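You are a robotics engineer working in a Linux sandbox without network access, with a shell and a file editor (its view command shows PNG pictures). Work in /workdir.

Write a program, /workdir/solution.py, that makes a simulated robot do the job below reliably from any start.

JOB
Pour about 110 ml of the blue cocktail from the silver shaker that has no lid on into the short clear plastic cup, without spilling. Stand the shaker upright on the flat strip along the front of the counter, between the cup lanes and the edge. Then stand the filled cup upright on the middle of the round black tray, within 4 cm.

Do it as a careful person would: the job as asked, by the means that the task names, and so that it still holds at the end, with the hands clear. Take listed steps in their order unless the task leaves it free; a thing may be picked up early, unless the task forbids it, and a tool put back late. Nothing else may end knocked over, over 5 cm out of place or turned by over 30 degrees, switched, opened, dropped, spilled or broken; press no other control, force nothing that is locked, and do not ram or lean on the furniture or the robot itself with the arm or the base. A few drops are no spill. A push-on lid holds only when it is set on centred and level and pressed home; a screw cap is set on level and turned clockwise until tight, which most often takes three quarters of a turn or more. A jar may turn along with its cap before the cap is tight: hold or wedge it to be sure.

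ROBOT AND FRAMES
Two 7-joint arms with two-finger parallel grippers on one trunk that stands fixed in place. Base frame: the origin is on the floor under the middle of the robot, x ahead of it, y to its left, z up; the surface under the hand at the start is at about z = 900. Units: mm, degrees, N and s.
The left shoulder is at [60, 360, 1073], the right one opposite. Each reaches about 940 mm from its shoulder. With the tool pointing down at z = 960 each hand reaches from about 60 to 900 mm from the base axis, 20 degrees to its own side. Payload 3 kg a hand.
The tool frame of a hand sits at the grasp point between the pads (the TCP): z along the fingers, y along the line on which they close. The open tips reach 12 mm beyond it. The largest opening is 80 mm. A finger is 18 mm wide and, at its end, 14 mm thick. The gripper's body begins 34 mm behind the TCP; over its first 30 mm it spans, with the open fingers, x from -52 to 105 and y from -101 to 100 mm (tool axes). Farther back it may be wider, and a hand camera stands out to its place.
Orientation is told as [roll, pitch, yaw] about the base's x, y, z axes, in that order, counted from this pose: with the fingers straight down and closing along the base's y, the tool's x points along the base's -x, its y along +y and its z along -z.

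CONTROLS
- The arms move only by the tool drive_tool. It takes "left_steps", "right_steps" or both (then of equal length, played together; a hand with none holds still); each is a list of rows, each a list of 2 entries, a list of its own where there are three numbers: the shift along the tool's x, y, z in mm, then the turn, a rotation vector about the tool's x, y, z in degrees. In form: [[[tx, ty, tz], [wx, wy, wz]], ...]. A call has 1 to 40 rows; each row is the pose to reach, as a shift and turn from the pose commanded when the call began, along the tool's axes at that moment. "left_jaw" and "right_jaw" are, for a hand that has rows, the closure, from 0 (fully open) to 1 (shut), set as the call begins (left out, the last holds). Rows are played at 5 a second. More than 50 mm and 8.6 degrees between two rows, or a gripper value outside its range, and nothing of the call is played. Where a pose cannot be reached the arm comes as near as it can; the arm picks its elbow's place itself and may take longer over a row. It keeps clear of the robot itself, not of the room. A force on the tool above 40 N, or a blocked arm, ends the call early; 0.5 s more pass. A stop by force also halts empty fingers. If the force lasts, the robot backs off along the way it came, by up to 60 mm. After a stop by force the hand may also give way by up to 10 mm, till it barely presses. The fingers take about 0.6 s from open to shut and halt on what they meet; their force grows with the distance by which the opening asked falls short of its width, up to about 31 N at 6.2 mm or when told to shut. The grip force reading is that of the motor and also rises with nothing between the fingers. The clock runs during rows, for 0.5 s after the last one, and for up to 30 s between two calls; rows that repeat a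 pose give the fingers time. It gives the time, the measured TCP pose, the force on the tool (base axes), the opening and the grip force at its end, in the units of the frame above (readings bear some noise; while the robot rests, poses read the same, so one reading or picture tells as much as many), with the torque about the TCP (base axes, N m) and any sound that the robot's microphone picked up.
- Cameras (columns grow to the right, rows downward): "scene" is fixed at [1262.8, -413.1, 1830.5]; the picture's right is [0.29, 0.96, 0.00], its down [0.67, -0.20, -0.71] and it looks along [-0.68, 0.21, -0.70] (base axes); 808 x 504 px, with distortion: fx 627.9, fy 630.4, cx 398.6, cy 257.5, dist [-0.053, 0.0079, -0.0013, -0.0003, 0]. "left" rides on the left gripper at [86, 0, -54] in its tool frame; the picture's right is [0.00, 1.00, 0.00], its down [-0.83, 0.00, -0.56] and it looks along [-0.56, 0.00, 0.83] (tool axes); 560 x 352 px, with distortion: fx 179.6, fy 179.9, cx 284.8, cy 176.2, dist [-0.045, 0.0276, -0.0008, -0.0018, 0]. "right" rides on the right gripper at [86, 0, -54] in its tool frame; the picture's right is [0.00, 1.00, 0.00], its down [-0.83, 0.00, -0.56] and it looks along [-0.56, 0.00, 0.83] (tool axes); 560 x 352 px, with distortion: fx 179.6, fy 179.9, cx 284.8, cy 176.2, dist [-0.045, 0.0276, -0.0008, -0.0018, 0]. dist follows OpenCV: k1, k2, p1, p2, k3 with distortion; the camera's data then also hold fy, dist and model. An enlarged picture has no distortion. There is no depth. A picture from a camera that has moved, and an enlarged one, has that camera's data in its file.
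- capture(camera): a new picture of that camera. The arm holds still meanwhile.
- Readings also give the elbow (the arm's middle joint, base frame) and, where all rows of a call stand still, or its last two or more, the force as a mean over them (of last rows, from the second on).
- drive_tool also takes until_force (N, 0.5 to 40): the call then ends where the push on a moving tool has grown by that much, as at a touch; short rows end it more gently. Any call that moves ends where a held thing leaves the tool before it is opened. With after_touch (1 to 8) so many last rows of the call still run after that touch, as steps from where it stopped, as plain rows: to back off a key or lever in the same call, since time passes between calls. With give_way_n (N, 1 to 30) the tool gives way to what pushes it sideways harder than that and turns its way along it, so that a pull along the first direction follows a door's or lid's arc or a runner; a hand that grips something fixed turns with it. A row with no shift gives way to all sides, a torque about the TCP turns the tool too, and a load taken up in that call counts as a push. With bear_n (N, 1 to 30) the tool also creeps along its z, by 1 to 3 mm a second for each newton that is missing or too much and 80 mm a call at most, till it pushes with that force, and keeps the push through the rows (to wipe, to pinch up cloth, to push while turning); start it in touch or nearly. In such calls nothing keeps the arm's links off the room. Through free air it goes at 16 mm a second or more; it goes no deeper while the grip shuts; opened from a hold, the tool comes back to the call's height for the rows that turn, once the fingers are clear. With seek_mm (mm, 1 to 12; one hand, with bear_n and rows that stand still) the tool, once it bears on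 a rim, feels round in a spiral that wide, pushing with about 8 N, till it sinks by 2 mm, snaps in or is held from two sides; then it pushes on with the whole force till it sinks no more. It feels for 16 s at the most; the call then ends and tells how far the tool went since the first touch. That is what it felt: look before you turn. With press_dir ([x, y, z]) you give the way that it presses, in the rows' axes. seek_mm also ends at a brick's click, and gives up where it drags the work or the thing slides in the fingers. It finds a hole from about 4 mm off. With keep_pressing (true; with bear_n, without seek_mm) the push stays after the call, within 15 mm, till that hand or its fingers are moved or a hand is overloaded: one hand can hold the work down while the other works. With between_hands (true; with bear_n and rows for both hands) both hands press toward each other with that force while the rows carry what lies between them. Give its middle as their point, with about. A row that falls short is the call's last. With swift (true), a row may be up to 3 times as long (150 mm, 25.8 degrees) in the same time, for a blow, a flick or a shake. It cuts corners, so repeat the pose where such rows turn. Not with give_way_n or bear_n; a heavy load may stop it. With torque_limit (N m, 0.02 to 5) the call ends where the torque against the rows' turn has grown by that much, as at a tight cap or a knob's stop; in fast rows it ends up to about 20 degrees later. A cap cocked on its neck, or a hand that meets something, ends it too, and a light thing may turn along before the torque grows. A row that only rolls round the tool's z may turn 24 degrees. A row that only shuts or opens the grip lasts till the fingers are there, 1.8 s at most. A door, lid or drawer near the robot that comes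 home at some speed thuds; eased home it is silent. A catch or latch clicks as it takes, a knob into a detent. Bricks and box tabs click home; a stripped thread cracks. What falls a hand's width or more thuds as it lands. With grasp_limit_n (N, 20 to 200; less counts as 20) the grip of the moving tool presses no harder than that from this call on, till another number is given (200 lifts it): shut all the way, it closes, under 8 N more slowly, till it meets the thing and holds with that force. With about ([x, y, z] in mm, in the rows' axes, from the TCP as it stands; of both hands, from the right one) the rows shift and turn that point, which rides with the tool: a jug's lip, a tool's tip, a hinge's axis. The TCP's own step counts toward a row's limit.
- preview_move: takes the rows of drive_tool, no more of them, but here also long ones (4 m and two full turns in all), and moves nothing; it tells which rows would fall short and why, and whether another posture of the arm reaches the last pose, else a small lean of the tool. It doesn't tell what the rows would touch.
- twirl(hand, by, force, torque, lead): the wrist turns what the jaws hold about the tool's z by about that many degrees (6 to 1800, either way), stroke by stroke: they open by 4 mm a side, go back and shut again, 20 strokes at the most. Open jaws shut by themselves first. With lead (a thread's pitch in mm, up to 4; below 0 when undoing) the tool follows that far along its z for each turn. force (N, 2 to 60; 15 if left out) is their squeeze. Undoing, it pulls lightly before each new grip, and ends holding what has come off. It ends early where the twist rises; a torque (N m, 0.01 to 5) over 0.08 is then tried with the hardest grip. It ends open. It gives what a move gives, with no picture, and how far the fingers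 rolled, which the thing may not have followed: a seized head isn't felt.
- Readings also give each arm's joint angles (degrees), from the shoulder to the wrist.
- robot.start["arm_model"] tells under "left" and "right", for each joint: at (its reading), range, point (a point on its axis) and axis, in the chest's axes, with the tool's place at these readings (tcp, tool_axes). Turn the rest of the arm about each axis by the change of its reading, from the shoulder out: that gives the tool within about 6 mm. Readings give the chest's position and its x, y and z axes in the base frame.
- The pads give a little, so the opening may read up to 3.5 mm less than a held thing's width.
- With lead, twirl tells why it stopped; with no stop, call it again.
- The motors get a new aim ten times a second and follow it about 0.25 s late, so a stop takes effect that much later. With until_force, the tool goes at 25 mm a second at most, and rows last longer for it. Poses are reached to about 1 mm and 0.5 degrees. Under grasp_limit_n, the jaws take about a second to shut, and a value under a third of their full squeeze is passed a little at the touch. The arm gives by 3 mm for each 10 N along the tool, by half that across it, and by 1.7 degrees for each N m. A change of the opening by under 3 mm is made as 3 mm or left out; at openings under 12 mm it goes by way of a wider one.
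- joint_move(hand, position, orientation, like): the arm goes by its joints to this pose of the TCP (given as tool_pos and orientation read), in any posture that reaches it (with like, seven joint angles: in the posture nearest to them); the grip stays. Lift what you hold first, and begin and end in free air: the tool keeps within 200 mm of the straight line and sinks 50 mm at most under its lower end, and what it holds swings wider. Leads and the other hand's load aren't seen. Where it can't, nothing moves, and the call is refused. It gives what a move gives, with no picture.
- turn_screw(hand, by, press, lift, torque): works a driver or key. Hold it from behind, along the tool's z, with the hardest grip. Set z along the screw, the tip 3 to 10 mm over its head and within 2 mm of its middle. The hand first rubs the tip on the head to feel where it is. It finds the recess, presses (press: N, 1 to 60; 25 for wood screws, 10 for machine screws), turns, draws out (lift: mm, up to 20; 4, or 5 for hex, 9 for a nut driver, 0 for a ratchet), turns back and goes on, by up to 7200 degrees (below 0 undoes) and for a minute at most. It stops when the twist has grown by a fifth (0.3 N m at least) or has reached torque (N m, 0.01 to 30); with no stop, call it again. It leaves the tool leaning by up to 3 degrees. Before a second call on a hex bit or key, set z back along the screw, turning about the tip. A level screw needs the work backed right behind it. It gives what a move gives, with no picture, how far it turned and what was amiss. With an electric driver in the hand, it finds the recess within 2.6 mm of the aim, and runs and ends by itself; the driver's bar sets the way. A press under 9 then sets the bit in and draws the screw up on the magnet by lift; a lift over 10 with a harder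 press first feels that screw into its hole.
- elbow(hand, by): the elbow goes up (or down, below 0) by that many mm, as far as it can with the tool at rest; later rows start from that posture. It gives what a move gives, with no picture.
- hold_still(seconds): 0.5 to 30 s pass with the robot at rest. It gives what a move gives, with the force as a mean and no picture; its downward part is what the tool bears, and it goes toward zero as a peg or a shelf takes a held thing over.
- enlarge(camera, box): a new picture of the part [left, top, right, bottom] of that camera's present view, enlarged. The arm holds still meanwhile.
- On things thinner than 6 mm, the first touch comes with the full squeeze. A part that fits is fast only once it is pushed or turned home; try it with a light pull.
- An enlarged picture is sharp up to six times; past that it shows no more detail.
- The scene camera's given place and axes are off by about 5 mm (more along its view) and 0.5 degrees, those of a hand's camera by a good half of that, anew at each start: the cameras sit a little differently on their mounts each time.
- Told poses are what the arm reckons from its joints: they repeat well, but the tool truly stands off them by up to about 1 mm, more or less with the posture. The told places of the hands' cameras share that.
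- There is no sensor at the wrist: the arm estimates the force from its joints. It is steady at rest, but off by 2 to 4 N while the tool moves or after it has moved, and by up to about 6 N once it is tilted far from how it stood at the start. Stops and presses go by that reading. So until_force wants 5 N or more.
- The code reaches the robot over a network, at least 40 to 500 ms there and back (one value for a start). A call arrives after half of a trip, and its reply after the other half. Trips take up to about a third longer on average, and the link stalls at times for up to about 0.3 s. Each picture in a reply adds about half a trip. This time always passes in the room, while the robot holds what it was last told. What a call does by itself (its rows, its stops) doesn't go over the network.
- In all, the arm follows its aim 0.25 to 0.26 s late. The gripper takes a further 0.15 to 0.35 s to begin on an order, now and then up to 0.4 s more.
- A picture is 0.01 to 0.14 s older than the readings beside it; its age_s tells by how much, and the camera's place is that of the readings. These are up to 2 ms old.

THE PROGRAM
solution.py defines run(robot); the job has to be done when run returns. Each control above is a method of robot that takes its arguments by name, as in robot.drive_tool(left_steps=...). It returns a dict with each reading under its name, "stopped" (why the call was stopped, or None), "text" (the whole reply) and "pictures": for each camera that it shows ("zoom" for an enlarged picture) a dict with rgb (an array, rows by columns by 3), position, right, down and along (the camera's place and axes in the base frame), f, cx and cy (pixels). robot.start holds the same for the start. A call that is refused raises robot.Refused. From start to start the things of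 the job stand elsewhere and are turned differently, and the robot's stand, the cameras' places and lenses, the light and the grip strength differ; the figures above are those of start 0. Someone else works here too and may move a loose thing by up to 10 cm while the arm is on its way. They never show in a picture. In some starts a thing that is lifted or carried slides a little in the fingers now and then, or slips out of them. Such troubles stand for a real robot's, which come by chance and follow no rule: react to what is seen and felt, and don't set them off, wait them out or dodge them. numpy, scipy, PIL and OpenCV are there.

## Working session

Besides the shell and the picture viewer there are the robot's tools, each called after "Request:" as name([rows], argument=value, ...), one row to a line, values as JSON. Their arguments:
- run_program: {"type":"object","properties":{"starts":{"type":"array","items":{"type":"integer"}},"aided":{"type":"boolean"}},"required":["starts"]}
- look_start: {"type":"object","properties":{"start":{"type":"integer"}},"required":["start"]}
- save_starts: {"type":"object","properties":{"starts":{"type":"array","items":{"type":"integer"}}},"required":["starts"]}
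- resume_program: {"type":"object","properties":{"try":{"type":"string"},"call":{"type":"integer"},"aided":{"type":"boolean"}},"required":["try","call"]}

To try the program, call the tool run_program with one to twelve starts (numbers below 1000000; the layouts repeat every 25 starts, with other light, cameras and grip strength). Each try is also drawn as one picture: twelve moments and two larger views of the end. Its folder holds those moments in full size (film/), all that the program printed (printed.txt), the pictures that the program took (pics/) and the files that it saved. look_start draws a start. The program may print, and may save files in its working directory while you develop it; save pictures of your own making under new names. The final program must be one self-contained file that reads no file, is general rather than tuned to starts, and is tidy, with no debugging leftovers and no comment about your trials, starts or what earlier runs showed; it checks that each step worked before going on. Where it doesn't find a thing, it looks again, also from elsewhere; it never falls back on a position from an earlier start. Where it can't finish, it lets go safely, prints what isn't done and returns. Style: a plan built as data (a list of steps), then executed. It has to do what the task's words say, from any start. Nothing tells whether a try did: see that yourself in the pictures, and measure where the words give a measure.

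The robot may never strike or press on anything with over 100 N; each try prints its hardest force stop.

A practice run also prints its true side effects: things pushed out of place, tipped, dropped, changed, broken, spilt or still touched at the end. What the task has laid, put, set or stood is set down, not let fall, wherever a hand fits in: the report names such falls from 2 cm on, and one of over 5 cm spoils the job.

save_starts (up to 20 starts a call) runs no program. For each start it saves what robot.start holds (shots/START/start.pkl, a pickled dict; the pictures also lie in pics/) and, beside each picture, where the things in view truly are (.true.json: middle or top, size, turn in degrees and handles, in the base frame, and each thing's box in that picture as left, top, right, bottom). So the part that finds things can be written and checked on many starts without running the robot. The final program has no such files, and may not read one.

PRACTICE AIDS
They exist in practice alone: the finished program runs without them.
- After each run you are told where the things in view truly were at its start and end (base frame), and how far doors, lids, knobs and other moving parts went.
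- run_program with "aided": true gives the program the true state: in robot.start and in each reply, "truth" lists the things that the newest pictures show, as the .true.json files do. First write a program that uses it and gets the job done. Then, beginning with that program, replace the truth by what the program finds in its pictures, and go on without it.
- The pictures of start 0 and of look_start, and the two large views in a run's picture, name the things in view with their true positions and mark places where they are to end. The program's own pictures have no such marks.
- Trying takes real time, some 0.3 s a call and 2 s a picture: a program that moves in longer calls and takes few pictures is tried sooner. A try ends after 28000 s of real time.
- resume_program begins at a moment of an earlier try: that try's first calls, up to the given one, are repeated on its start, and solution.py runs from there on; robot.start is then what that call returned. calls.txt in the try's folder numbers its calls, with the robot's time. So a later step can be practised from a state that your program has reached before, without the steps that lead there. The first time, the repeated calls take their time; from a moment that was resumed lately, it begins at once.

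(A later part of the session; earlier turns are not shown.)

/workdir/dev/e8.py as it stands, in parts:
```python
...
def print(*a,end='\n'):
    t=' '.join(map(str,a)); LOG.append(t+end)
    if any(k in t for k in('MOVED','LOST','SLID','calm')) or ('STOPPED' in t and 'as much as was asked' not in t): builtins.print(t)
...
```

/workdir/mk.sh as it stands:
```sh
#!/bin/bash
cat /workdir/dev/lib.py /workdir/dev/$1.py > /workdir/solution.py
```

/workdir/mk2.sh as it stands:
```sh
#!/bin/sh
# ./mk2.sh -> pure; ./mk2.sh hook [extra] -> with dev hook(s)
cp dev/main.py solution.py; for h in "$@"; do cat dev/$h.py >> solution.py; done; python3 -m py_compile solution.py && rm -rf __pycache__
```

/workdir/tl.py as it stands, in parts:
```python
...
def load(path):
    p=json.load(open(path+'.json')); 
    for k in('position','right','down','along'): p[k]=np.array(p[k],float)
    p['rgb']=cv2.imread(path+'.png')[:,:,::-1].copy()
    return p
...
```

```bash
cd /workdir && grep -v '^[0-9]* t' runs/015_start21/log.txt | cut -c1-200; cat dev/e9.py
```

```text
  __init__/__init__/camera_offset [-5.4 -3.5  1.8] 0.95
  __init__/__init__/camera_offset [ 1.2 -0.9 -2.9] 0.83
2 enlarge watch_cup/find_cup/look
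  watch_cup/find_cup [833.4 -74.7 896.2] 0.69
4 enlarge find_cup/measure_cup/look
  watch_cup/find_cup/measure_cup [833.4 -73.6 895.9] 0.93
6 enlarge watch_cup/look
  watch_cup [-0.1 -0.3] 0.88
8 capture choose_spot/surveys/look
  choose_spot/surveys [ 347.  -23. 1065.] 0.98
  choose_spot/counter_edge [180.   0. 900.] 0.94
  choose_spot/tray_middle [ 407.2 -400.8  920. ] 0.49
10 enlarge find_shaker/measure_shaker/look
  pick_shaker/find_shaker/measure_shaker [ 347.2  -23.  1065. ] 0.95
13 capture pick_shaker/look
  pick_shaker [ 346.8  -24.  1035.3] 0.35
18 capture check_grip/see_grip/look
  check_grip/see_grip [71.2  0.6  5.8] 0.74
19 enlarge carry_shaker/view_of_cup/look
  carry_shaker/view_of_cup [834.  -73.1 895.1] 0.84
21 capture check_grip/see_grip/look
  check_grip/see_grip [71.3 -1.2  6.2] 0.82
22 enlarge tip_shaker/view_of_cup/look
  tip_shaker/view_of_cup [834.  -73.1 895.1] 0.81
25 capture check_grip/see_grip/look
  check_grip/see_grip [71.7 -0.2  6. ] 0.67
27 enlarge pour/view_of_cup/look
  pour/view_of_cup [834.5 -73.1 895.1] 0.76
ML 60.00 0.0
29 enlarge pour/view_of_cup/look
  pour/view_of_cup [834.5 -73.1 895.1] 0.79
ML 62.91 0.0
31 enlarge pour/view_of_cup/look
  pour/view_of_cup [834.5 -73.1 895.1] 0.81
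ML 65.82 0.0
33 enlarge pour/view_of_cup/look
  pour/view_of_cup [834.5 -73.1 895.1] 0.80
ML 68.74 0.0
35 enlarge pour/view_of_cup/look
  pour/view_of_cup [834.5 -73.1 895.1] 0.85
ML 70.74 0.0
37 enlarge pour/view_of_cup/look
  pour/view_of_cup [834.  -73.1 895.1] 0.83
ML 72.74 0.0
39 enlarge pour/view_of_cup/look
  pour/view_of_cup [833.  -74.1 895.6] 0.81
ML 74.74 0.0
41 enlarge pour/view_of_cup/look
  pour/view_of_cup [834.5 -73.1 895.1] 0.85
ML 76.74 0.0
43 enlarge pour/view_of_cup/look
  pour/view_of_cup [834.5 -73.1 895.1] 0.86
ML 78.74 6.5
45 enlarge pour/view_of_cup/look
  pour/view_of_cup [834.  -73.1 895.1] 0.84
ML 80.74 36.5
47 enlarge pour/view_of_cup/look
  pour/view_of_cup [834.  -73.1 895.1] 0.83
ML 82.20 58.9
49 enlarge pour/view_of_cup/look
  pour/view_of_cup [834.  -73.1 895.1] 0.85
ML 79.20 92.2
51 enlarge pour/view_of_cup/look
  pour/view_of_cup [834.5 -73.1 895.1] 0.84
ML 79.40 95.6
53 enlarge pour/view_of_cup/look
  pour/view_of_cup [834.5 -73.1 895.1] 0.84
ML 79.73 99.8
55 enlarge pour/view_of_cup/look
  pour/view_of_cup [834.5 -73.1 895.1] 0.84
ML 79.93 103.4
57 enlarge pour/view_of_cup/look
  pour/view_of_cup [834.5 -73.1 895.1] 0.84
ML 80.13 106.2
59 enlarge pour/view_of_cup/look
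  pour/view_of_cup [833.  -74.1 895.6] 0.81
ML 80.33 108.4
62 capture stand_shaker/see_grip/look
  stand_shaker/see_grip [71.1 -0.9  5.9] 0.70
68 enlarge find_shaker/measure_shaker/look
  check_shaker/find_shaker/measure_shaker [ 304.   21. 1065.] 0.96
69 capture find_tray/look
  find_tray/tray_middle [ 406.5 -403.8  920. ] 0.84
71 enlarge find_cup/measure_cup/look
  pick_cup/find_cup/measure_cup [833.4 -73.9 896.3] 0.98
78 capture carry_cup/find_tray/look
  carry_cup/find_tray/tray_middle [ 402.  -405.2  920. ] 0.80
83 capture check_cup/look
  check_cup/tray_middle [ 403.5 -393.2  920. ] 0.82
  check_cup [ 408.5 -405.2  980. ] 0.47
def run(robot):
    b=C(robot); p,R=b.pose('right'); b.show('right')
    p=np.array([650,-400,1050.]); b.go('right',p,R)
    b.path('right',[(p,rv([a,0,0])@R) for a in np.arange(3,106,3)]); b.call('hold_still',seconds=6); b.show('right'); b.cap('right')
```

```bash
cd /workdir && sed -n 74,80p runs/015_start13/calls.txt | cut -c1-200; sed -n 74,80p runs/015_start21/calls.txt | cut -c1-200; ./mk.sh e9; grep -n "class C" -A25 dev/lib.py | head -60
```

```text
74 138.1 s drive_tool
75 140.6 s drive_tool
76 143.8 s drive_tool
77 152.1 s drive_tool
78 152.3 s capture
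79 155.9 s drive_tool
80 158.4 s drive_tool
74 129.3 s drive_tool
75 132.1 s drive_tool
76 134.9 s drive_tool
77 142.7 s drive_tool
78 143.0 s capture
79 146.4 s drive_tool
80 148.6 s drive_tool
94:class C(B):
95-    def __init__(s,robot):
96-        B.__init__(s,robot); s.cmd={h:s.pose(h) for h in('left','right')}; s.log=[]
97-    def rows(s,h,poses):
98-        p0,Rr=s.cmd[h]
99-        return [[list(map(float,Rr.T@(p-p0))),list(map(float,Rot.from_matrix(Rr.T@R).as_rotvec(degrees=True)))] for p,R in poses]
100-    def path(s,h,poses,**k):
101-        for i in range(0,len(poses),40):
102-            part=poses[i:i+40]
103-            r=s.call('drive_tool',**{h+'_steps':s.rows(h,part)},**k)
104-            p,R=s.pose(h); e=np.linalg.norm(p-part[-1][0]); a=np.degrees(Rot.from_matrix(R.T@part[-1][1]).magnitude())
105-            s.cmd[h]=part[-1]
106-            if r['stopped'] or e>4 or a>2.5:
107-                s.cmd[h]=(p,R); print('OFF',h,'%.1f %.1f'%(e,a),part[-1][0]); s.show(h)
108-                if r['stopped']: break
109-        return r
110-    def go(s,h,p,R=None,mm=30,deg=6,jaw=None,**k):
111-        a=s.cmd[h]; R=a[1] if R is None else R
112-        if jaw is not None: k[h+'_jaw']=jaw
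113-        return s.path(h,s.line(a,(np.array(p,float),R),mm,deg),**k)
114-    def keep(s,tag,p):
115-        s.log.append(dict(tag=tag,pic=p,T=json.loads(json.dumps(s.T)),r={k:v for k,v in s.r.items() if k not in('pictures','text','truth')})); return p
116-    def dump(s): pickle.dump(s.log,open('log.pkl','wb'))
117-    def q(s,h,tag): print(tag,'t%.0f'%s.r['time_s'],np.round(s.r[h+'_joint angles']).astype(int),'w',s.r[h+'_width'])
118-def azim(v): return np.degrees(np.arctan2(v[1],v[0]))
119-def side_heading(p):
```

View /workdir/runs/015_start13/film.png

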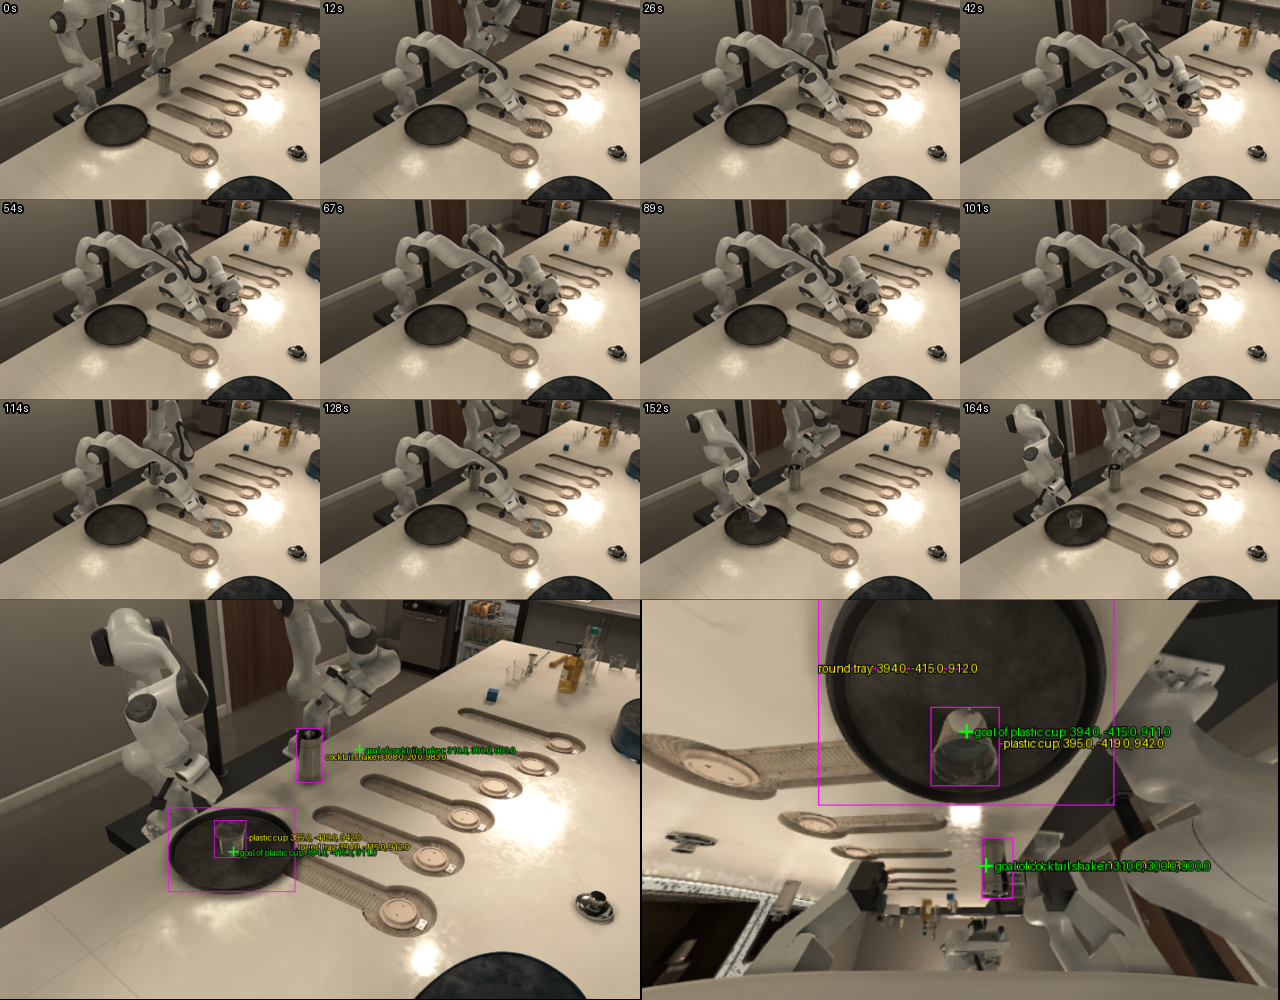

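```bash
cd /workdir && ls shots/13/pics; python3 - <<'E'
import json,glob
for s in (13,3,7):
    for f in sorted(glob.glob(f'shots/{s}/pics/*scene*.true.json')):
        d=json.load(open(f))
        for t in (d if isinstance(d,list) else d.get('things',d)): print(s,t)
E
```

```text
000_left.json
000_left.png
000_left.true.json
000_right.json
000_right.png
000_right.true.json
000_scene.json
000_scene.png
000_scene.true.json
13 {'name': 'cocktail shaker', 'centre': [390.0, 20.0, 983.0], 'size': [84.0, 82.0, 165.0], 'yaw': 174.0, 'tilt': 0, 'foot_top_z': [900.0, 1065.0], 'box': [399, 171, 432, 241]}
13 {'name': 'plastic cup', 'centre': [833.0, -74.0, 933.0], 'size': [82.0, 80.0, 75.0], 'yaw': -90.0, 'tilt': 0, 'foot_top_z': [895.0, 970.0], 'box': [530, 285, 570, 333]}
13 {'name': 'counter front strip', 'top': [310.0, 300.0, 900.0], 'size': [1900.0, 240.0], 'yaw': -90.0}
13 {'name': 'round tray', 'centre': [394.0, -415.0, 912.0], 'size': [350.0, 350.0, 24.0], 'yaw': -40.0, 'tilt': 0, 'foot_top_z': [900.0, 924.0], 'box': [212, 262, 372, 368]}
3 {'name': 'cocktail shaker', 'centre': [399.0, -44.0, 983.0], 'size': [84.0, 82.0, 165.0], 'yaw': -117.0, 'tilt': 0, 'foot_top_z': [900.0, 1065.0], 'box': [388, 252, 433, 325]}
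3 {'name': 'plastic cup', 'centre': [833.0, -123.0, 933.0], 'size': [82.0, 80.0, 75.0], 'yaw': -90.0, 'tilt': 0, 'foot_top_z': [895.0, 970.0], 'box': [226, 182, 260, 227]}
3 {'name': 'counter front strip', 'top': [310.0, 250.0, 900.0], 'size': [1900.0, 240.0], 'yaw': -90.0}
3 {'name': 'round tray', 'centre': [416.0, -480.0, 912.0], 'size': [350.0, 350.0, 24.0], 'yaw': -75.0, 'tilt': 0, 'foot_top_z': [900.0, 924.0], 'box': [419, 112, 547, 221]}
7 {'name': 'cocktail shaker', 'centre': [411.0, -28.0, 983.0], 'size': [84.0, 82.0, 165.0], 'yaw': -105.0, 'tilt': 0, 'foot_top_z': [900.0, 1065.0], 'box': [393, 169, 424, 233]}
7 {'name': 'plastic cup', 'centre': [833.0, -123.0, 933.0], 'size': [82.0, 80.0, 75.0], 'yaw': -90.0, 'tilt': 0, 'foot_top_z': [895.0, 970.0], 'box': [508, 284, 546, 329]}
7 {'name': 'counter front strip', 'top': [310.0, 250.0, 900.0], 'size': [1900.0, 240.0], 'yaw': -90.0}
7 {'name': 'round tray', 'centre': [402.0, -461.0, 912.0], 'size': [350.0, 350.0, 24.0], 'yaw': 148.0, 'tilt': 0, 'foot_top_z': [900.0, 924.0], 'box': [218, 258, 367, 375]}
7 {'name': 'fourth cup carrier', 'centre': [820.0, 110.0, 886.0], 'moves': 'slides', 'axis': [-1.0, -0.05, 0.0], 'now': 0.0, 'shut_open': [0.0, 319.0], 'box': [536, 251, 581, 282]}
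```

Request:
resume_program(try="015_start13", call=76)

```text
start 13: the program ran to its end; ended at 162 s after 4 calls; force stops 0; side effects: lane cup tipped; spilled 108 ml or g; lane cup is still touched; something was spilt; picture: runs/016_start13/film.png
truly, at the start (base frame, mm): cocktail shaker middle [390.0, 20.0, 983.0], turned 174.0 degrees; plastic cup middle [833.0, -74.0, 933.0], turned -90.0 degrees; counter front strip top [310.0, 300.0, 900.0], turned -90.0 degrees; round tray middle [394.0, -415.0, 912.0], turned -40.0 degrees
truly, at the end (base frame, mm): cocktail shaker middle [308.0, 20.0, 983.0], turned 153.0 degrees; plastic cup middle [649.0, -385.0, 1052.0], turned 88.0 degrees; counter front strip top [310.0, 300.0, 900.0], turned -90.0 degrees; round tray middle [394.0, -415.0, 912.0], turned -40.0 degrees; sixth cup carrier middle [875.0, -305.0, 886.0], slid to 0.0 (shut 0.0, open 377.0); fifth cup carrier middle [834.0, -73.0, 886.0], slid to 0.0 (shut 0.0, open 335.0)
truly, parts that move: fifth cup carrier slides from 0 (shut) to 335 (open) mm: 0 at the start, 0 to 0 on the way, 0 at the end; sixth cup carrier slides from 0 (shut) to 377 (open) mm: 0 at the start, 0 to 0 on the way, 0 at the end; fourth cup carrier slides from 0 (shut) to 319 (open) mm: 0 at the start, 0 to 0 on the way, 0 at the end; third cup carrier slides from 0 (shut) to 318 (open) mm: 0 at the start, 0 to 0 on the way, 0 at the end
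 t 143.8 right [833.3, -72.8, 1002.9] [-0.2, -21.8, 20.5] F [-1.6, -0.9, 0.2] T [0.0, 0.09, -0.13] w 73.5 17.4 q [21.9, 44.7, -2.2, 68.8, 1.9, 44.7, -1.0] {}
 t 161.5 right [649.0, -400.4, 1048.0] [112.3, -12.6, -27.2] F [-1.33, -0.43, 0.12] T [-0.09, 0.25, -0.11] w 73.1 19.0 q [-22.3, 29.2, -4.0, 116.8, 100.9, 111.5, -66.9] {}
```

Request:
resume_program(try="015_start21", call=76)

```text
start 21: the program ran to its end; ended at 152 s after 4 calls; force stops 0; side effects: lane cup tipped; spilled 110 ml or g; lane cup is still touched; something was spilt; picture: runs/017_start21/film.png
truly, at the start (base frame, mm): cocktail shaker middle [347.0, -22.0, 983.0], turned 78.0 degrees; plastic cup middle [833.0, -74.0, 933.0], turned -90.0 degrees; counter front strip top [310.0, 300.0, 900.0], turned -90.0 degrees; round tray middle [405.0, -400.0, 912.0], turned -82.0 degrees
truly, at the end (base frame, mm): cocktail shaker middle [304.0, 22.0, 983.0], turned 65.0 degrees; plastic cup middle [651.0, -384.0, 1054.0], turned 90.0 degrees; counter front strip top [310.0, 300.0, 900.0], turned -90.0 degrees; round tray middle [405.0, -400.0, 912.0], turned -82.0 degrees; sixth cup carrier middle [875.0, -305.0, 886.0], slid to 0.0 (shut 0.0, open 377.0); fifth cup carrier middle [834.0, -73.0, 886.0], slid to 0.0 (shut 0.0, open 335.0)
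truly, parts that move: fifth cup carrier slides from 0 (shut) to 335 (open) mm: 0 at the start, 0 to 0 on the way, 0 at the end; sixth cup carrier slides from 0 (shut) to 377 (open) mm: 0 at the start, 0 to 0 on the way, 0 at the end; fourth cup carrier slides from 0 (shut) to 319 (open) mm: 0 at the start, 0 to 0 on the way, 0 at the end; third cup carrier slides from 0 (shut) to 318 (open) mm: 0 at the start, 0 to 0 on the way, 0 at the end
 t 134.9 right [834.2, -74.4, 1003.5] [0.1, -22.0, 20.2] F [1.4, -0.1, -3.6] T [0.29, 0.12, -0.01] w 73.5 20.2 q [22.4, 44.7, -3.2, 68.8, 3.2, 44.5, -1.5] {}
 t 152.3 right [650.7, -400.4, 1050.8] [111.7, -12.4, -26.7] F [0.9, -0.51, 1.13] T [0.46, 0.09, 0.45] w 73.3 18.9 q [-20.7, 29.0, -5.8, 116.4, 101.1, 111.7, -65.9] {}
```

```bash
cd /workdir
./mk2.sh hook
```

```text
(no output)
```

Request:
run_program(starts=[100,101,102,103,104,105,106,107,108,109,110,111], aided=true)

```text
start 100: the program ran to its end; ended at 150 s after 81 calls; force stops 0; side effects: none; picture: runs/018_start100/film.png
truly, at the start (base frame, mm): cocktail shaker middle [402.0, 38.0, 983.0], turned 32.0 degrees; plastic cup middle [833.0, -24.0, 933.0], turned -90.0 degrees; counter front strip top [310.0, 350.0, 900.0], turned -90.0 degrees; round tray middle [425.0, -402.0, 912.0], turned 134.0 degrees
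truly, at the end (base frame, mm): cocktail shaker middle [309.0, 20.0, 983.0], turned 13.0 degrees; plastic cup middle [434.0, -398.0, 942.0], turned -19.0 degrees; counter front strip top [310.0, 350.0, 900.0], turned -90.0 degrees; round tray middle [425.0, -402.0, 912.0], turned 134.0 degrees
truly, parts that move: fifth cup carrier slides from 0 (shut) to 335 (open) mm: 0 at the start, 0 to 0 on the way, 0 at the end; sixth cup carrier slides from 0 (shut) to 377 (open) mm: 0 at the start, 0 to 0 on the way, 0 at the end; fourth cup carrier slides from 0 (shut) to 319 (open) mm: 0 at the start, 0 to 0 on the way, 0 at the end; third cup carrier slides from 0 (shut) to 318 (open) mm: 0 at the start, 0 to 0 on the way, 0 at the end
Done, with 111 ml in the cup.
78.74:31.7 80.30:51.9 81.52:72.5 78.19:94.2 78.39:94.9 78.77:99.8 78.97:106.9 79.17:110.5

start 101: the program ran to its end; ended at 174 s after 88 calls; force stops 0; side effects: none; picture: runs/018_start101/film.png
truly, at the start (base frame, mm): cocktail shaker middle [388.0, 80.0, 983.0], turned 35.0 degrees; plastic cup middle [833.0, -24.0, 933.0], turned -90.0 degrees; counter front strip top [310.0, 350.0, 900.0], turned -90.0 degrees; round tray middle [374.0, -241.0, 912.0], turned 11.0 degrees; sixth cup carrier middle [875.0, -255.0, 886.0], slid to 0.0 (shut 0.0, open 377.0); fifth cup carrier middle [834.0, -23.0, 886.0], slid to 0.0 (shut 0.0, open 335.0)
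truly, at the end (base frame, mm): cocktail shaker middle [307.0, 78.0, 983.0], turned 9.0 degrees; plastic cup middle [378.0, -246.0, 942.0], turned 36.0 degrees; counter front strip top [310.0, 350.0, 900.0], turned -90.0 degrees; round tray middle [374.0, -241.0, 912.0], turned 11.0 degrees
truly, parts that move: sixth cup carrier slides from 0 (shut) to 377 (open) mm: 0 at the start, 0 to 0 on the way, 0 at the end; fifth cup carrier slides from 0 (shut) to 335 (open) mm: 0 at the start, 0 to 0 on the way, 0 at the end; fourth cup carrier slides from 0 (shut) to 319 (open) mm: 0 at the start, 0 to 0 on the way, 0 at the end; third cup carrier slides from 0 (shut) to 318 (open) mm: 0 at the start, 0 to 0 on the way, 0 at the end
Done, with 109 ml in the cup.
80.74:25.8 82.55:55.1 79.54:81.9 79.86:86.0 80.43:92.2 80.81:96.3 81.10:101.3 81.30:103.4 81.50:106.9 81.70:109.1

start 102: the program ran to its end; ended at 160 s after 88 calls; force stops 0; side effects: none; picture: runs/018_start102/film.png
truly, at the start (base frame, mm): cocktail shaker middle [259.0, 37.0, 983.0], turned -154.0 degrees; plastic cup middle [833.0, -74.0, 933.0], turned -90.0 degrees; counter front strip top [310.0, 300.0, 900.0], turned -90.0 degrees; round tray middle [358.0, -408.0, 912.0], turned 38.0 degrees; fourth cup carrier middle [820.0, 160.0, 886.0], slid to 0.0 (shut 0.0, open 319.0); third cup carrier middle [819.0, 391.0, 886.0], slid to 0.0 (shut 0.0, open 318.0)
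truly, at the end (base frame, mm): cocktail shaker middle [303.0, 18.0, 983.0], turned -142.0 degrees; plastic cup middle [365.0, -414.0, 942.0], turned 13.0 degrees; counter front strip top [310.0, 300.0, 900.0], turned -90.0 degrees; round tray middle [358.0, -408.0, 912.0], turned 38.0 degrees
truly, parts that move: fourth cup carrier slides from 0 (shut) to 319 (open) mm: 0 at the start, 0 to 0 on the way, 0 at the end; third cup carrier slides from 0 (shut) to 318 (open) mm: 0 at the start, 0 to 0 on the way, 0 at the end; fifth cup carrier slides from 0 (shut) to 335 (open) mm: 0 at the start, 0 to 0 on the way, 0 at the end; sixth cup carrier slides from 0 (shut) to 377 (open) mm: 0 at the start, 0 to 0 on the way, 0 at the end
Done, with 110 ml in the cup.
80.74:28.2 82.45:55.7 79.45:82.6 79.75:88.7 80.22:94.2 80.55:99.1 80.76:101.3 80.96:103.4 81.16:106.9 81.36:109.8

start 103: the program ran to its end; ended at 210 s after 117 calls; force stops 0; side effects: none; picture: runs/018_start103/film.png
truly, at the start (base frame, mm): cocktail shaker middle [399.0, -44.0, 983.0], turned -117.0 degrees; plastic cup middle [833.0, -123.0, 933.0], turned -90.0 degrees; counter front strip top [310.0, 250.0, 900.0], turned -90.0 degrees; round tray middle [416.0, -480.0, 912.0], turned -75.0 degrees; fourth cup carrier middle [820.0, 110.0, 886.0], slid to 0.0 (shut 0.0, open 319.0); third cup carrier middle [818.0, 342.0, 886.0], slid to 0.0 (shut 0.0, open 318.0)
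truly, at the end (base frame, mm): cocktail shaker middle [306.0, 21.0, 983.0], turned -131.0 degrees; plastic cup middle [833.0, -123.0, 933.0], turned -90.0 degrees; counter front strip top [310.0, 250.0, 900.0], turned -90.0 degrees; round tray middle [416.0, -480.0, 912.0], turned -75.0 degrees; fifth cup carrier middle [834.0, -123.0, 886.0], slid to 0.0 (shut 0.0, open 335.0); sixth cup carrier middle [876.0, -355.0, 886.0], slid to 0.0 (shut 0.0, open 377.0); fourth cup carrier middle [820.0, 110.0, 886.0], slid to 0.0 (shut 0.0, open 319.0)
truly, parts that move: fourth cup carrier slides from 0 (shut) to 319 (open) mm: 0 at the start, 0 to 0 on the way, 0 at the end; third cup carrier slides from 0 (shut) to 318 (open) mm: 0 at the start, 0 to 0 on the way, 0 at the end; fifth cup carrier slides from 0 (shut) to 335 (open) mm: 0 at the start, 0 to 0 on the way, 0 at the end; sixth cup carrier slides from 0 (shut) to 377 (open) mm: 0 at the start, 0 to 0 on the way, 0 at the end
While trying to pour 110 ml into the cup: the shaker has slid in the fingers.
While trying to pour 110 ml into the cup: the shaker has slid in the fingers.
While trying to pour 110 ml into the cup: the shaker has slid in the fingers.
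While trying to pour 110 ml into the cup: the shaker has slid in the fingers.
While trying to pour 110 ml into the cup: the shaker has slid in the fingers.
Not done: pour 110 ml into the cup; stand the shaker on the front strip; stand the cup on the tray; see the cup stand on the middle of the tray.

start 104: the program ran to its end; ended at 169 s after 81 calls; force stops 0; side effects: none; picture: runs/018_start104/film.png
truly, at the start (base frame, mm): cocktail shaker middle [266.0, -6.0, 983.0], turned -164.0 degrees; plastic cup middle [833.0, -123.0, 933.0], turned -90.0 degrees; counter front strip top [310.0, 250.0, 900.0], turned -90.0 degrees; round tray middle [352.0, -486.0, 912.0], turned -110.0 degrees
truly, at the end (base frame, mm): cocktail shaker middle [309.0, 20.0, 983.0], turned -154.0 degrees; plastic cup middle [355.0, -483.0, 942.0], turned 0.0 degrees; round tray middle [352.0, -486.0, 912.0], turned -110.0 degrees
truly, parts that move: fifth cup carrier slides from 0 (shut) to 335 (open) mm: 0 at the start, 0 to 0 on the way, 0 at the end; fourth cup carrier slides from 0 (shut) to 319 (open) mm: 0 at the start, 0 to 0 on the way, 0 at the end; sixth cup carrier slides from 0 (shut) to 377 (open) mm: 0 at the start, 0 to 0 on the way, 0 at the end; third cup carrier slides from 0 (shut) to 318 (open) mm: 0 at the start, 0 to 0 on the way, 0 at the end
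Done, with 109 ml in the cup.
76.74:7.6 78.74:32.9 80.37:64.0 77.10:86.0 77.38:92.2 77.76:95.6 78.08:101.3 78.28:104.8 78.48:109.1

start 105: the program ran to its end; ended at 183 s after 102 calls; force stops 0; side effects: none; picture: runs/018_start105/film.png
truly, at the start (base frame, mm): cocktail shaker middle [382.0, -11.0, 983.0], turned 129.0 degrees; plastic cup middle [883.0, -123.0, 933.0], turned -90.0 degrees; counter front strip top [360.0, 250.0, 900.0], turned -90.0 degrees; round tray middle [417.0, -452.0, 912.0], turned -145.0 degrees
truly, at the end (base frame, mm): cocktail shaker middle [353.0, 19.0, 983.0], turned 127.0 degrees; plastic cup middle [419.0, -453.0, 942.0], turned -20.0 degrees; counter front strip top [360.0, 250.0, 900.0], turned -90.0 degrees; round tray middle [417.0, -452.0, 912.0], turned -145.0 degrees
truly, parts that move: fifth cup carrier slides from 0 (shut) to 335 (open) mm: 0 at the start, 0 to 0 on the way, 0 at the end; fourth cup carrier slides from 0 (shut) to 319 (open) mm: 0 at the start, 0 to 0 on the way, 0 at the end; sixth cup carrier slides from 0 (shut) to 377 (open) mm: 0 at the start, 0 to 0 on the way, 0 at the end; third cup carrier slides from 0 (shut) to 318 (open) mm: 0 at the start, 0 to 0 on the way, 0 at the end
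While trying to pour 110 ml into the cup: the shaker has slid in the fingers.
Done, with 110 ml in the cup.
76.74:1.6 78.74:38.3 80.05:66.6 76.75:88.7 76.96:94.9 77.26:95.6 77.63:102.0 77.83:104.8 78.03:109.8

start 106: the program ran to its end; ended at 149 s after 79 calls; force stops 0; side effects: none; picture: runs/018_start106/film.png
truly, at the start (base frame, mm): cocktail shaker middle [472.0, -73.0, 983.0], turned -162.0 degrees; plastic cup middle [883.0, -123.0, 933.0], turned -90.0 degrees; counter front strip top [360.0, 250.0, 900.0], turned -90.0 degrees; round tray middle [459.0, -453.0, 912.0], turned 128.0 degrees
truly, at the end (base frame, mm): cocktail shaker middle [356.0, 19.0, 983.0], turned -168.0 degrees; plastic cup middle [461.0, -451.0, 942.0], turned -18.0 degrees; counter front strip top [360.0, 250.0, 900.0], turned -90.0 degrees; round tray middle [459.0, -453.0, 912.0], turned 128.0 degrees
truly, parts that move: fifth cup carrier slides from 0 (shut) to 335 (open) mm: 0 at the start, 0 to 0 on the way, 0 at the end; fourth cup carrier slides from 0 (shut) to 319 (open) mm: 0 at the start, 0 to 0 on the way, 0 at the end; sixth cup carrier slides from 0 (shut) to 377 (open) mm: 0 at the start, 0 to 0 on the way, 0 at the end; third cup carrier slides from 0 (shut) to 318 (open) mm: 0 at the start, 0 to 0 on the way, 0 at the end
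Done, with 113 ml in the cup.
76.74:0.5 78.74:42.6 79.85:64.7 76.70:94.9 76.90:99.1 77.12:105.5 77.32:106.2 77.52:113.4

start 107: the program ran to its end; ended at 154 s after 83 calls; force stops 0; side effects: none; picture: runs/018_start107/film.png
truly, at the start (base frame, mm): cocktail shaker middle [411.0, -28.0, 983.0], turned -105.0 degrees; plastic cup middle [833.0, -123.0, 933.0], turned -90.0 degrees; counter front strip top [310.0, 250.0, 900.0], turned -90.0 degrees; round tray middle [402.0, -461.0, 912.0], turned 148.0 degrees
truly, at the end (base frame, mm): cocktail shaker middle [306.0, 22.0, 983.0], turned -124.0 degrees; plastic cup middle [406.0, -461.0, 942.0], turned -23.0 degrees; counter front strip top [310.0, 250.0, 900.0], turned -90.0 degrees; round tray middle [402.0, -461.0, 912.0], turned 148.0 degrees
truly, parts that move: fifth cup carrier slides from 0 (shut) to 335 (open) mm: 0 at the start, 0 to 0 on the way, 0 at the end; fourth cup carrier slides from 0 (shut) to 319 (open) mm: 0 at the start, 0 to 0 on the way, 0 at the end; sixth cup carrier slides from 0 (shut) to 377 (open) mm: 0 at the start, 0 to 0 on the way, 0 at the end; third cup carrier slides from 0 (shut) to 318 (open) mm: 0 at the start, 0 to 0 on the way, 0 at the end
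Done, with 108 ml in the cup.
78.74:27.6 80.48:60.1 77.28:86.7 77.48:90.8 77.92:99.1 78.12:104.8 78.32:104.8 78.52:106.2 78.72:107.7

start 108: the program ran to its end; ended at 161 s after 83 calls; force stops 0; side effects: none; picture: runs/018_start108/film.png
truly, at the start (base frame, mm): cocktail shaker middle [346.0, -40.0, 983.0], turned 144.0 degrees; plastic cup middle [833.0, -74.0, 933.0], turned -90.0 degrees; counter front strip top [310.0, 300.0, 900.0], turned -90.0 degrees; round tray middle [394.0, -401.0, 912.0], turned -69.0 degrees; fourth cup carrier middle [820.0, 160.0, 886.0], slid to 0.0 (shut 0.0, open 319.0); third cup carrier middle [819.0, 391.0, 886.0], slid to 0.0 (shut 0.0, open 318.0)
truly, at the end (base frame, mm): cocktail shaker middle [309.0, 15.0, 983.0], turned 142.0 degrees; plastic cup middle [403.0, -401.0, 942.0], turned -18.0 degrees; counter front strip top [310.0, 300.0, 900.0], turned -90.0 degrees; round tray middle [394.0, -401.0, 912.0], turned -69.0 degrees
truly, parts that move: fourth cup carrier slides from 0 (shut) to 319 (open) mm: 0 at the start, 0 to 0 on the way, 0 at the end; third cup carrier slides from 0 (shut) to 318 (open) mm: 0 at the start, 0 to 0 on the way, 0 at the end; fifth cup carrier slides from 0 (shut) to 335 (open) mm: 0 at the start, 0 to 0 on the way, 0 at the end; sixth cup carrier slides from 0 (shut) to 377 (open) mm: 0 at the start, 0 to 0 on the way, 0 at the end
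Done, with 108 ml in the cup.
78.74:1.1 80.74:42.0 81.89:64.7 78.73:88.7 78.93:90.8 79.40:97.7 79.62:102.0 79.82:104.8 80.02:107.7

start 109: the program ran to its end; ended at 149 s after 78 calls; force stops 0; side effects: none; picture: runs/018_start109/film.png
truly, at the start (base frame, mm): cocktail shaker middle [292.0, 84.0, 983.0], turned -115.0 degrees; plastic cup middle [833.0, -24.0, 933.0], turned -90.0 degrees; counter front strip top [310.0, 350.0, 900.0], turned -90.0 degrees; round tray middle [376.0, -541.0, 912.0], turned 111.0 degrees; fourth cup carrier middle [820.0, 210.0, 886.0], slid to 0.0 (shut 0.0, open 319.0); third cup carrier middle [819.0, 441.0, 886.0], slid to 0.0 (shut 0.0, open 318.0)
truly, at the end (base frame, mm): cocktail shaker middle [306.0, 21.0, 983.0], turned -105.0 degrees; plastic cup middle [378.0, -533.0, 942.0], turned -43.0 degrees; counter front strip top [310.0, 350.0, 900.0], turned -90.0 degrees; round tray middle [376.0, -541.0, 912.0], turned 111.0 degrees
truly, parts that move: fourth cup carrier slides from 0 (shut) to 319 (open) mm: 0 at the start, 0 to 0 on the way, 0 at the end; third cup carrier slides from 0 (shut) to 318 (open) mm: 0 at the start, 0 to 0 on the way, 0 at the end; fifth cup carrier slides from 0 (shut) to 335 (open) mm: 0 at the start, 0 to 0 on the way, 0 at the end; sixth cup carrier slides from 0 (shut) to 377 (open) mm: 0 at the start, 0 to 0 on the way, 0 at the end
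Done, with 108 ml in the cup.
76.74:6.5 78.74:41.4 80.00:69.2 76.64:97.0 76.84:98.4 77.12:104.8 77.32:108.4

start 110: the program ran to its end; ended at 148 s after 82 calls; force stops 0; side effects: none; picture: runs/018_start110/film.png
truly, at the start (base frame, mm): cocktail shaker middle [436.0, -20.0, 983.0], turned 30.0 degrees; plastic cup middle [833.0, -73.0, 933.0], turned -90.0 degrees; round tray middle [341.0, -427.0, 912.0], turned -92.0 degrees; fourth cup carrier middle [820.0, 160.0, 886.0], slid to 0.0 (shut 0.0, open 319.0)
truly, at the end (base frame, mm): cocktail shaker middle [307.0, 19.0, 983.0], turned 12.0 degrees; plastic cup middle [346.0, -427.0, 942.0], turned 8.0 degrees; counter front strip top [310.0, 300.0, 900.0], turned -90.0 degrees; round tray middle [341.0, -427.0, 912.0], turned -92.0 degrees
truly, parts that move: fourth cup carrier slides from 0 (shut) to 319 (open) mm: 0 at the start, 0 to 0 on the way, 0 at the end; fifth cup carrier slides from 0 (shut) to 335 (open) mm: 0 at the start, 0 to 0 on the way, 0 at the end; sixth cup carrier slides from 0 (shut) to 377 (open) mm: 0 at the start, 0 to 0 on the way, 0 at the end; third cup carrier slides from 0 (shut) to 318 (open) mm: 0 at the start, 0 to 0 on the way, 0 at the end
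Done, with 119 ml in the cup.
80.74:18.9 82.74:48.8 83.88:70.5 80.58:93.5 80.78:95.6 81.13:101.3 81.33:118.5

start 111: the program ran to its end; ended at 168 s after 87 calls; force stops 0; side effects: none; picture: runs/018_start111/film.png
truly, at the start (base frame, mm): cocktail shaker middle [311.0, 11.0, 983.0], turned 34.0 degrees; plastic cup middle [833.0, -74.0, 933.0], turned -90.0 degrees; round tray middle [405.0, -402.0, 912.0], turned 54.0 degrees; fourth cup carrier middle [820.0, 160.0, 886.0], slid to 0.0 (shut 0.0, open 319.0)
truly, at the end (base frame, mm): cocktail shaker middle [307.0, 19.0, 983.0], turned 39.0 degrees; plastic cup middle [408.0, -404.0, 942.0], turned -17.0 degrees; round tray middle [405.0, -402.0, 912.0], turned 54.0 degrees
truly, parts that move: fourth cup carrier slides from 0 (shut) to 319 (open) mm: 0 at the start, 0 to 0 on the way, 0 at the end; fifth cup carrier slides from 0 (shut) to 335 (open) mm: 0 at the start, 0 to 0 on the way, 0 at the end; sixth cup carrier slides from 0 (shut) to 377 (open) mm: 0 at the start, 0 to 0 on the way, 0 at the end; third cup carrier slides from 0 (shut) to 318 (open) mm: 0 at the start, 0 to 0 on the way, 0 at the end
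Done, with 119 ml in the cup.
78.74:12.7 80.74:46.3 81.89:65.3 78.77:88.7 78.97:92.9 79.36:93.5 79.78:101.3 79.98:102.0 80.18:104.8 80.38:106.2 80.58:119.3
```

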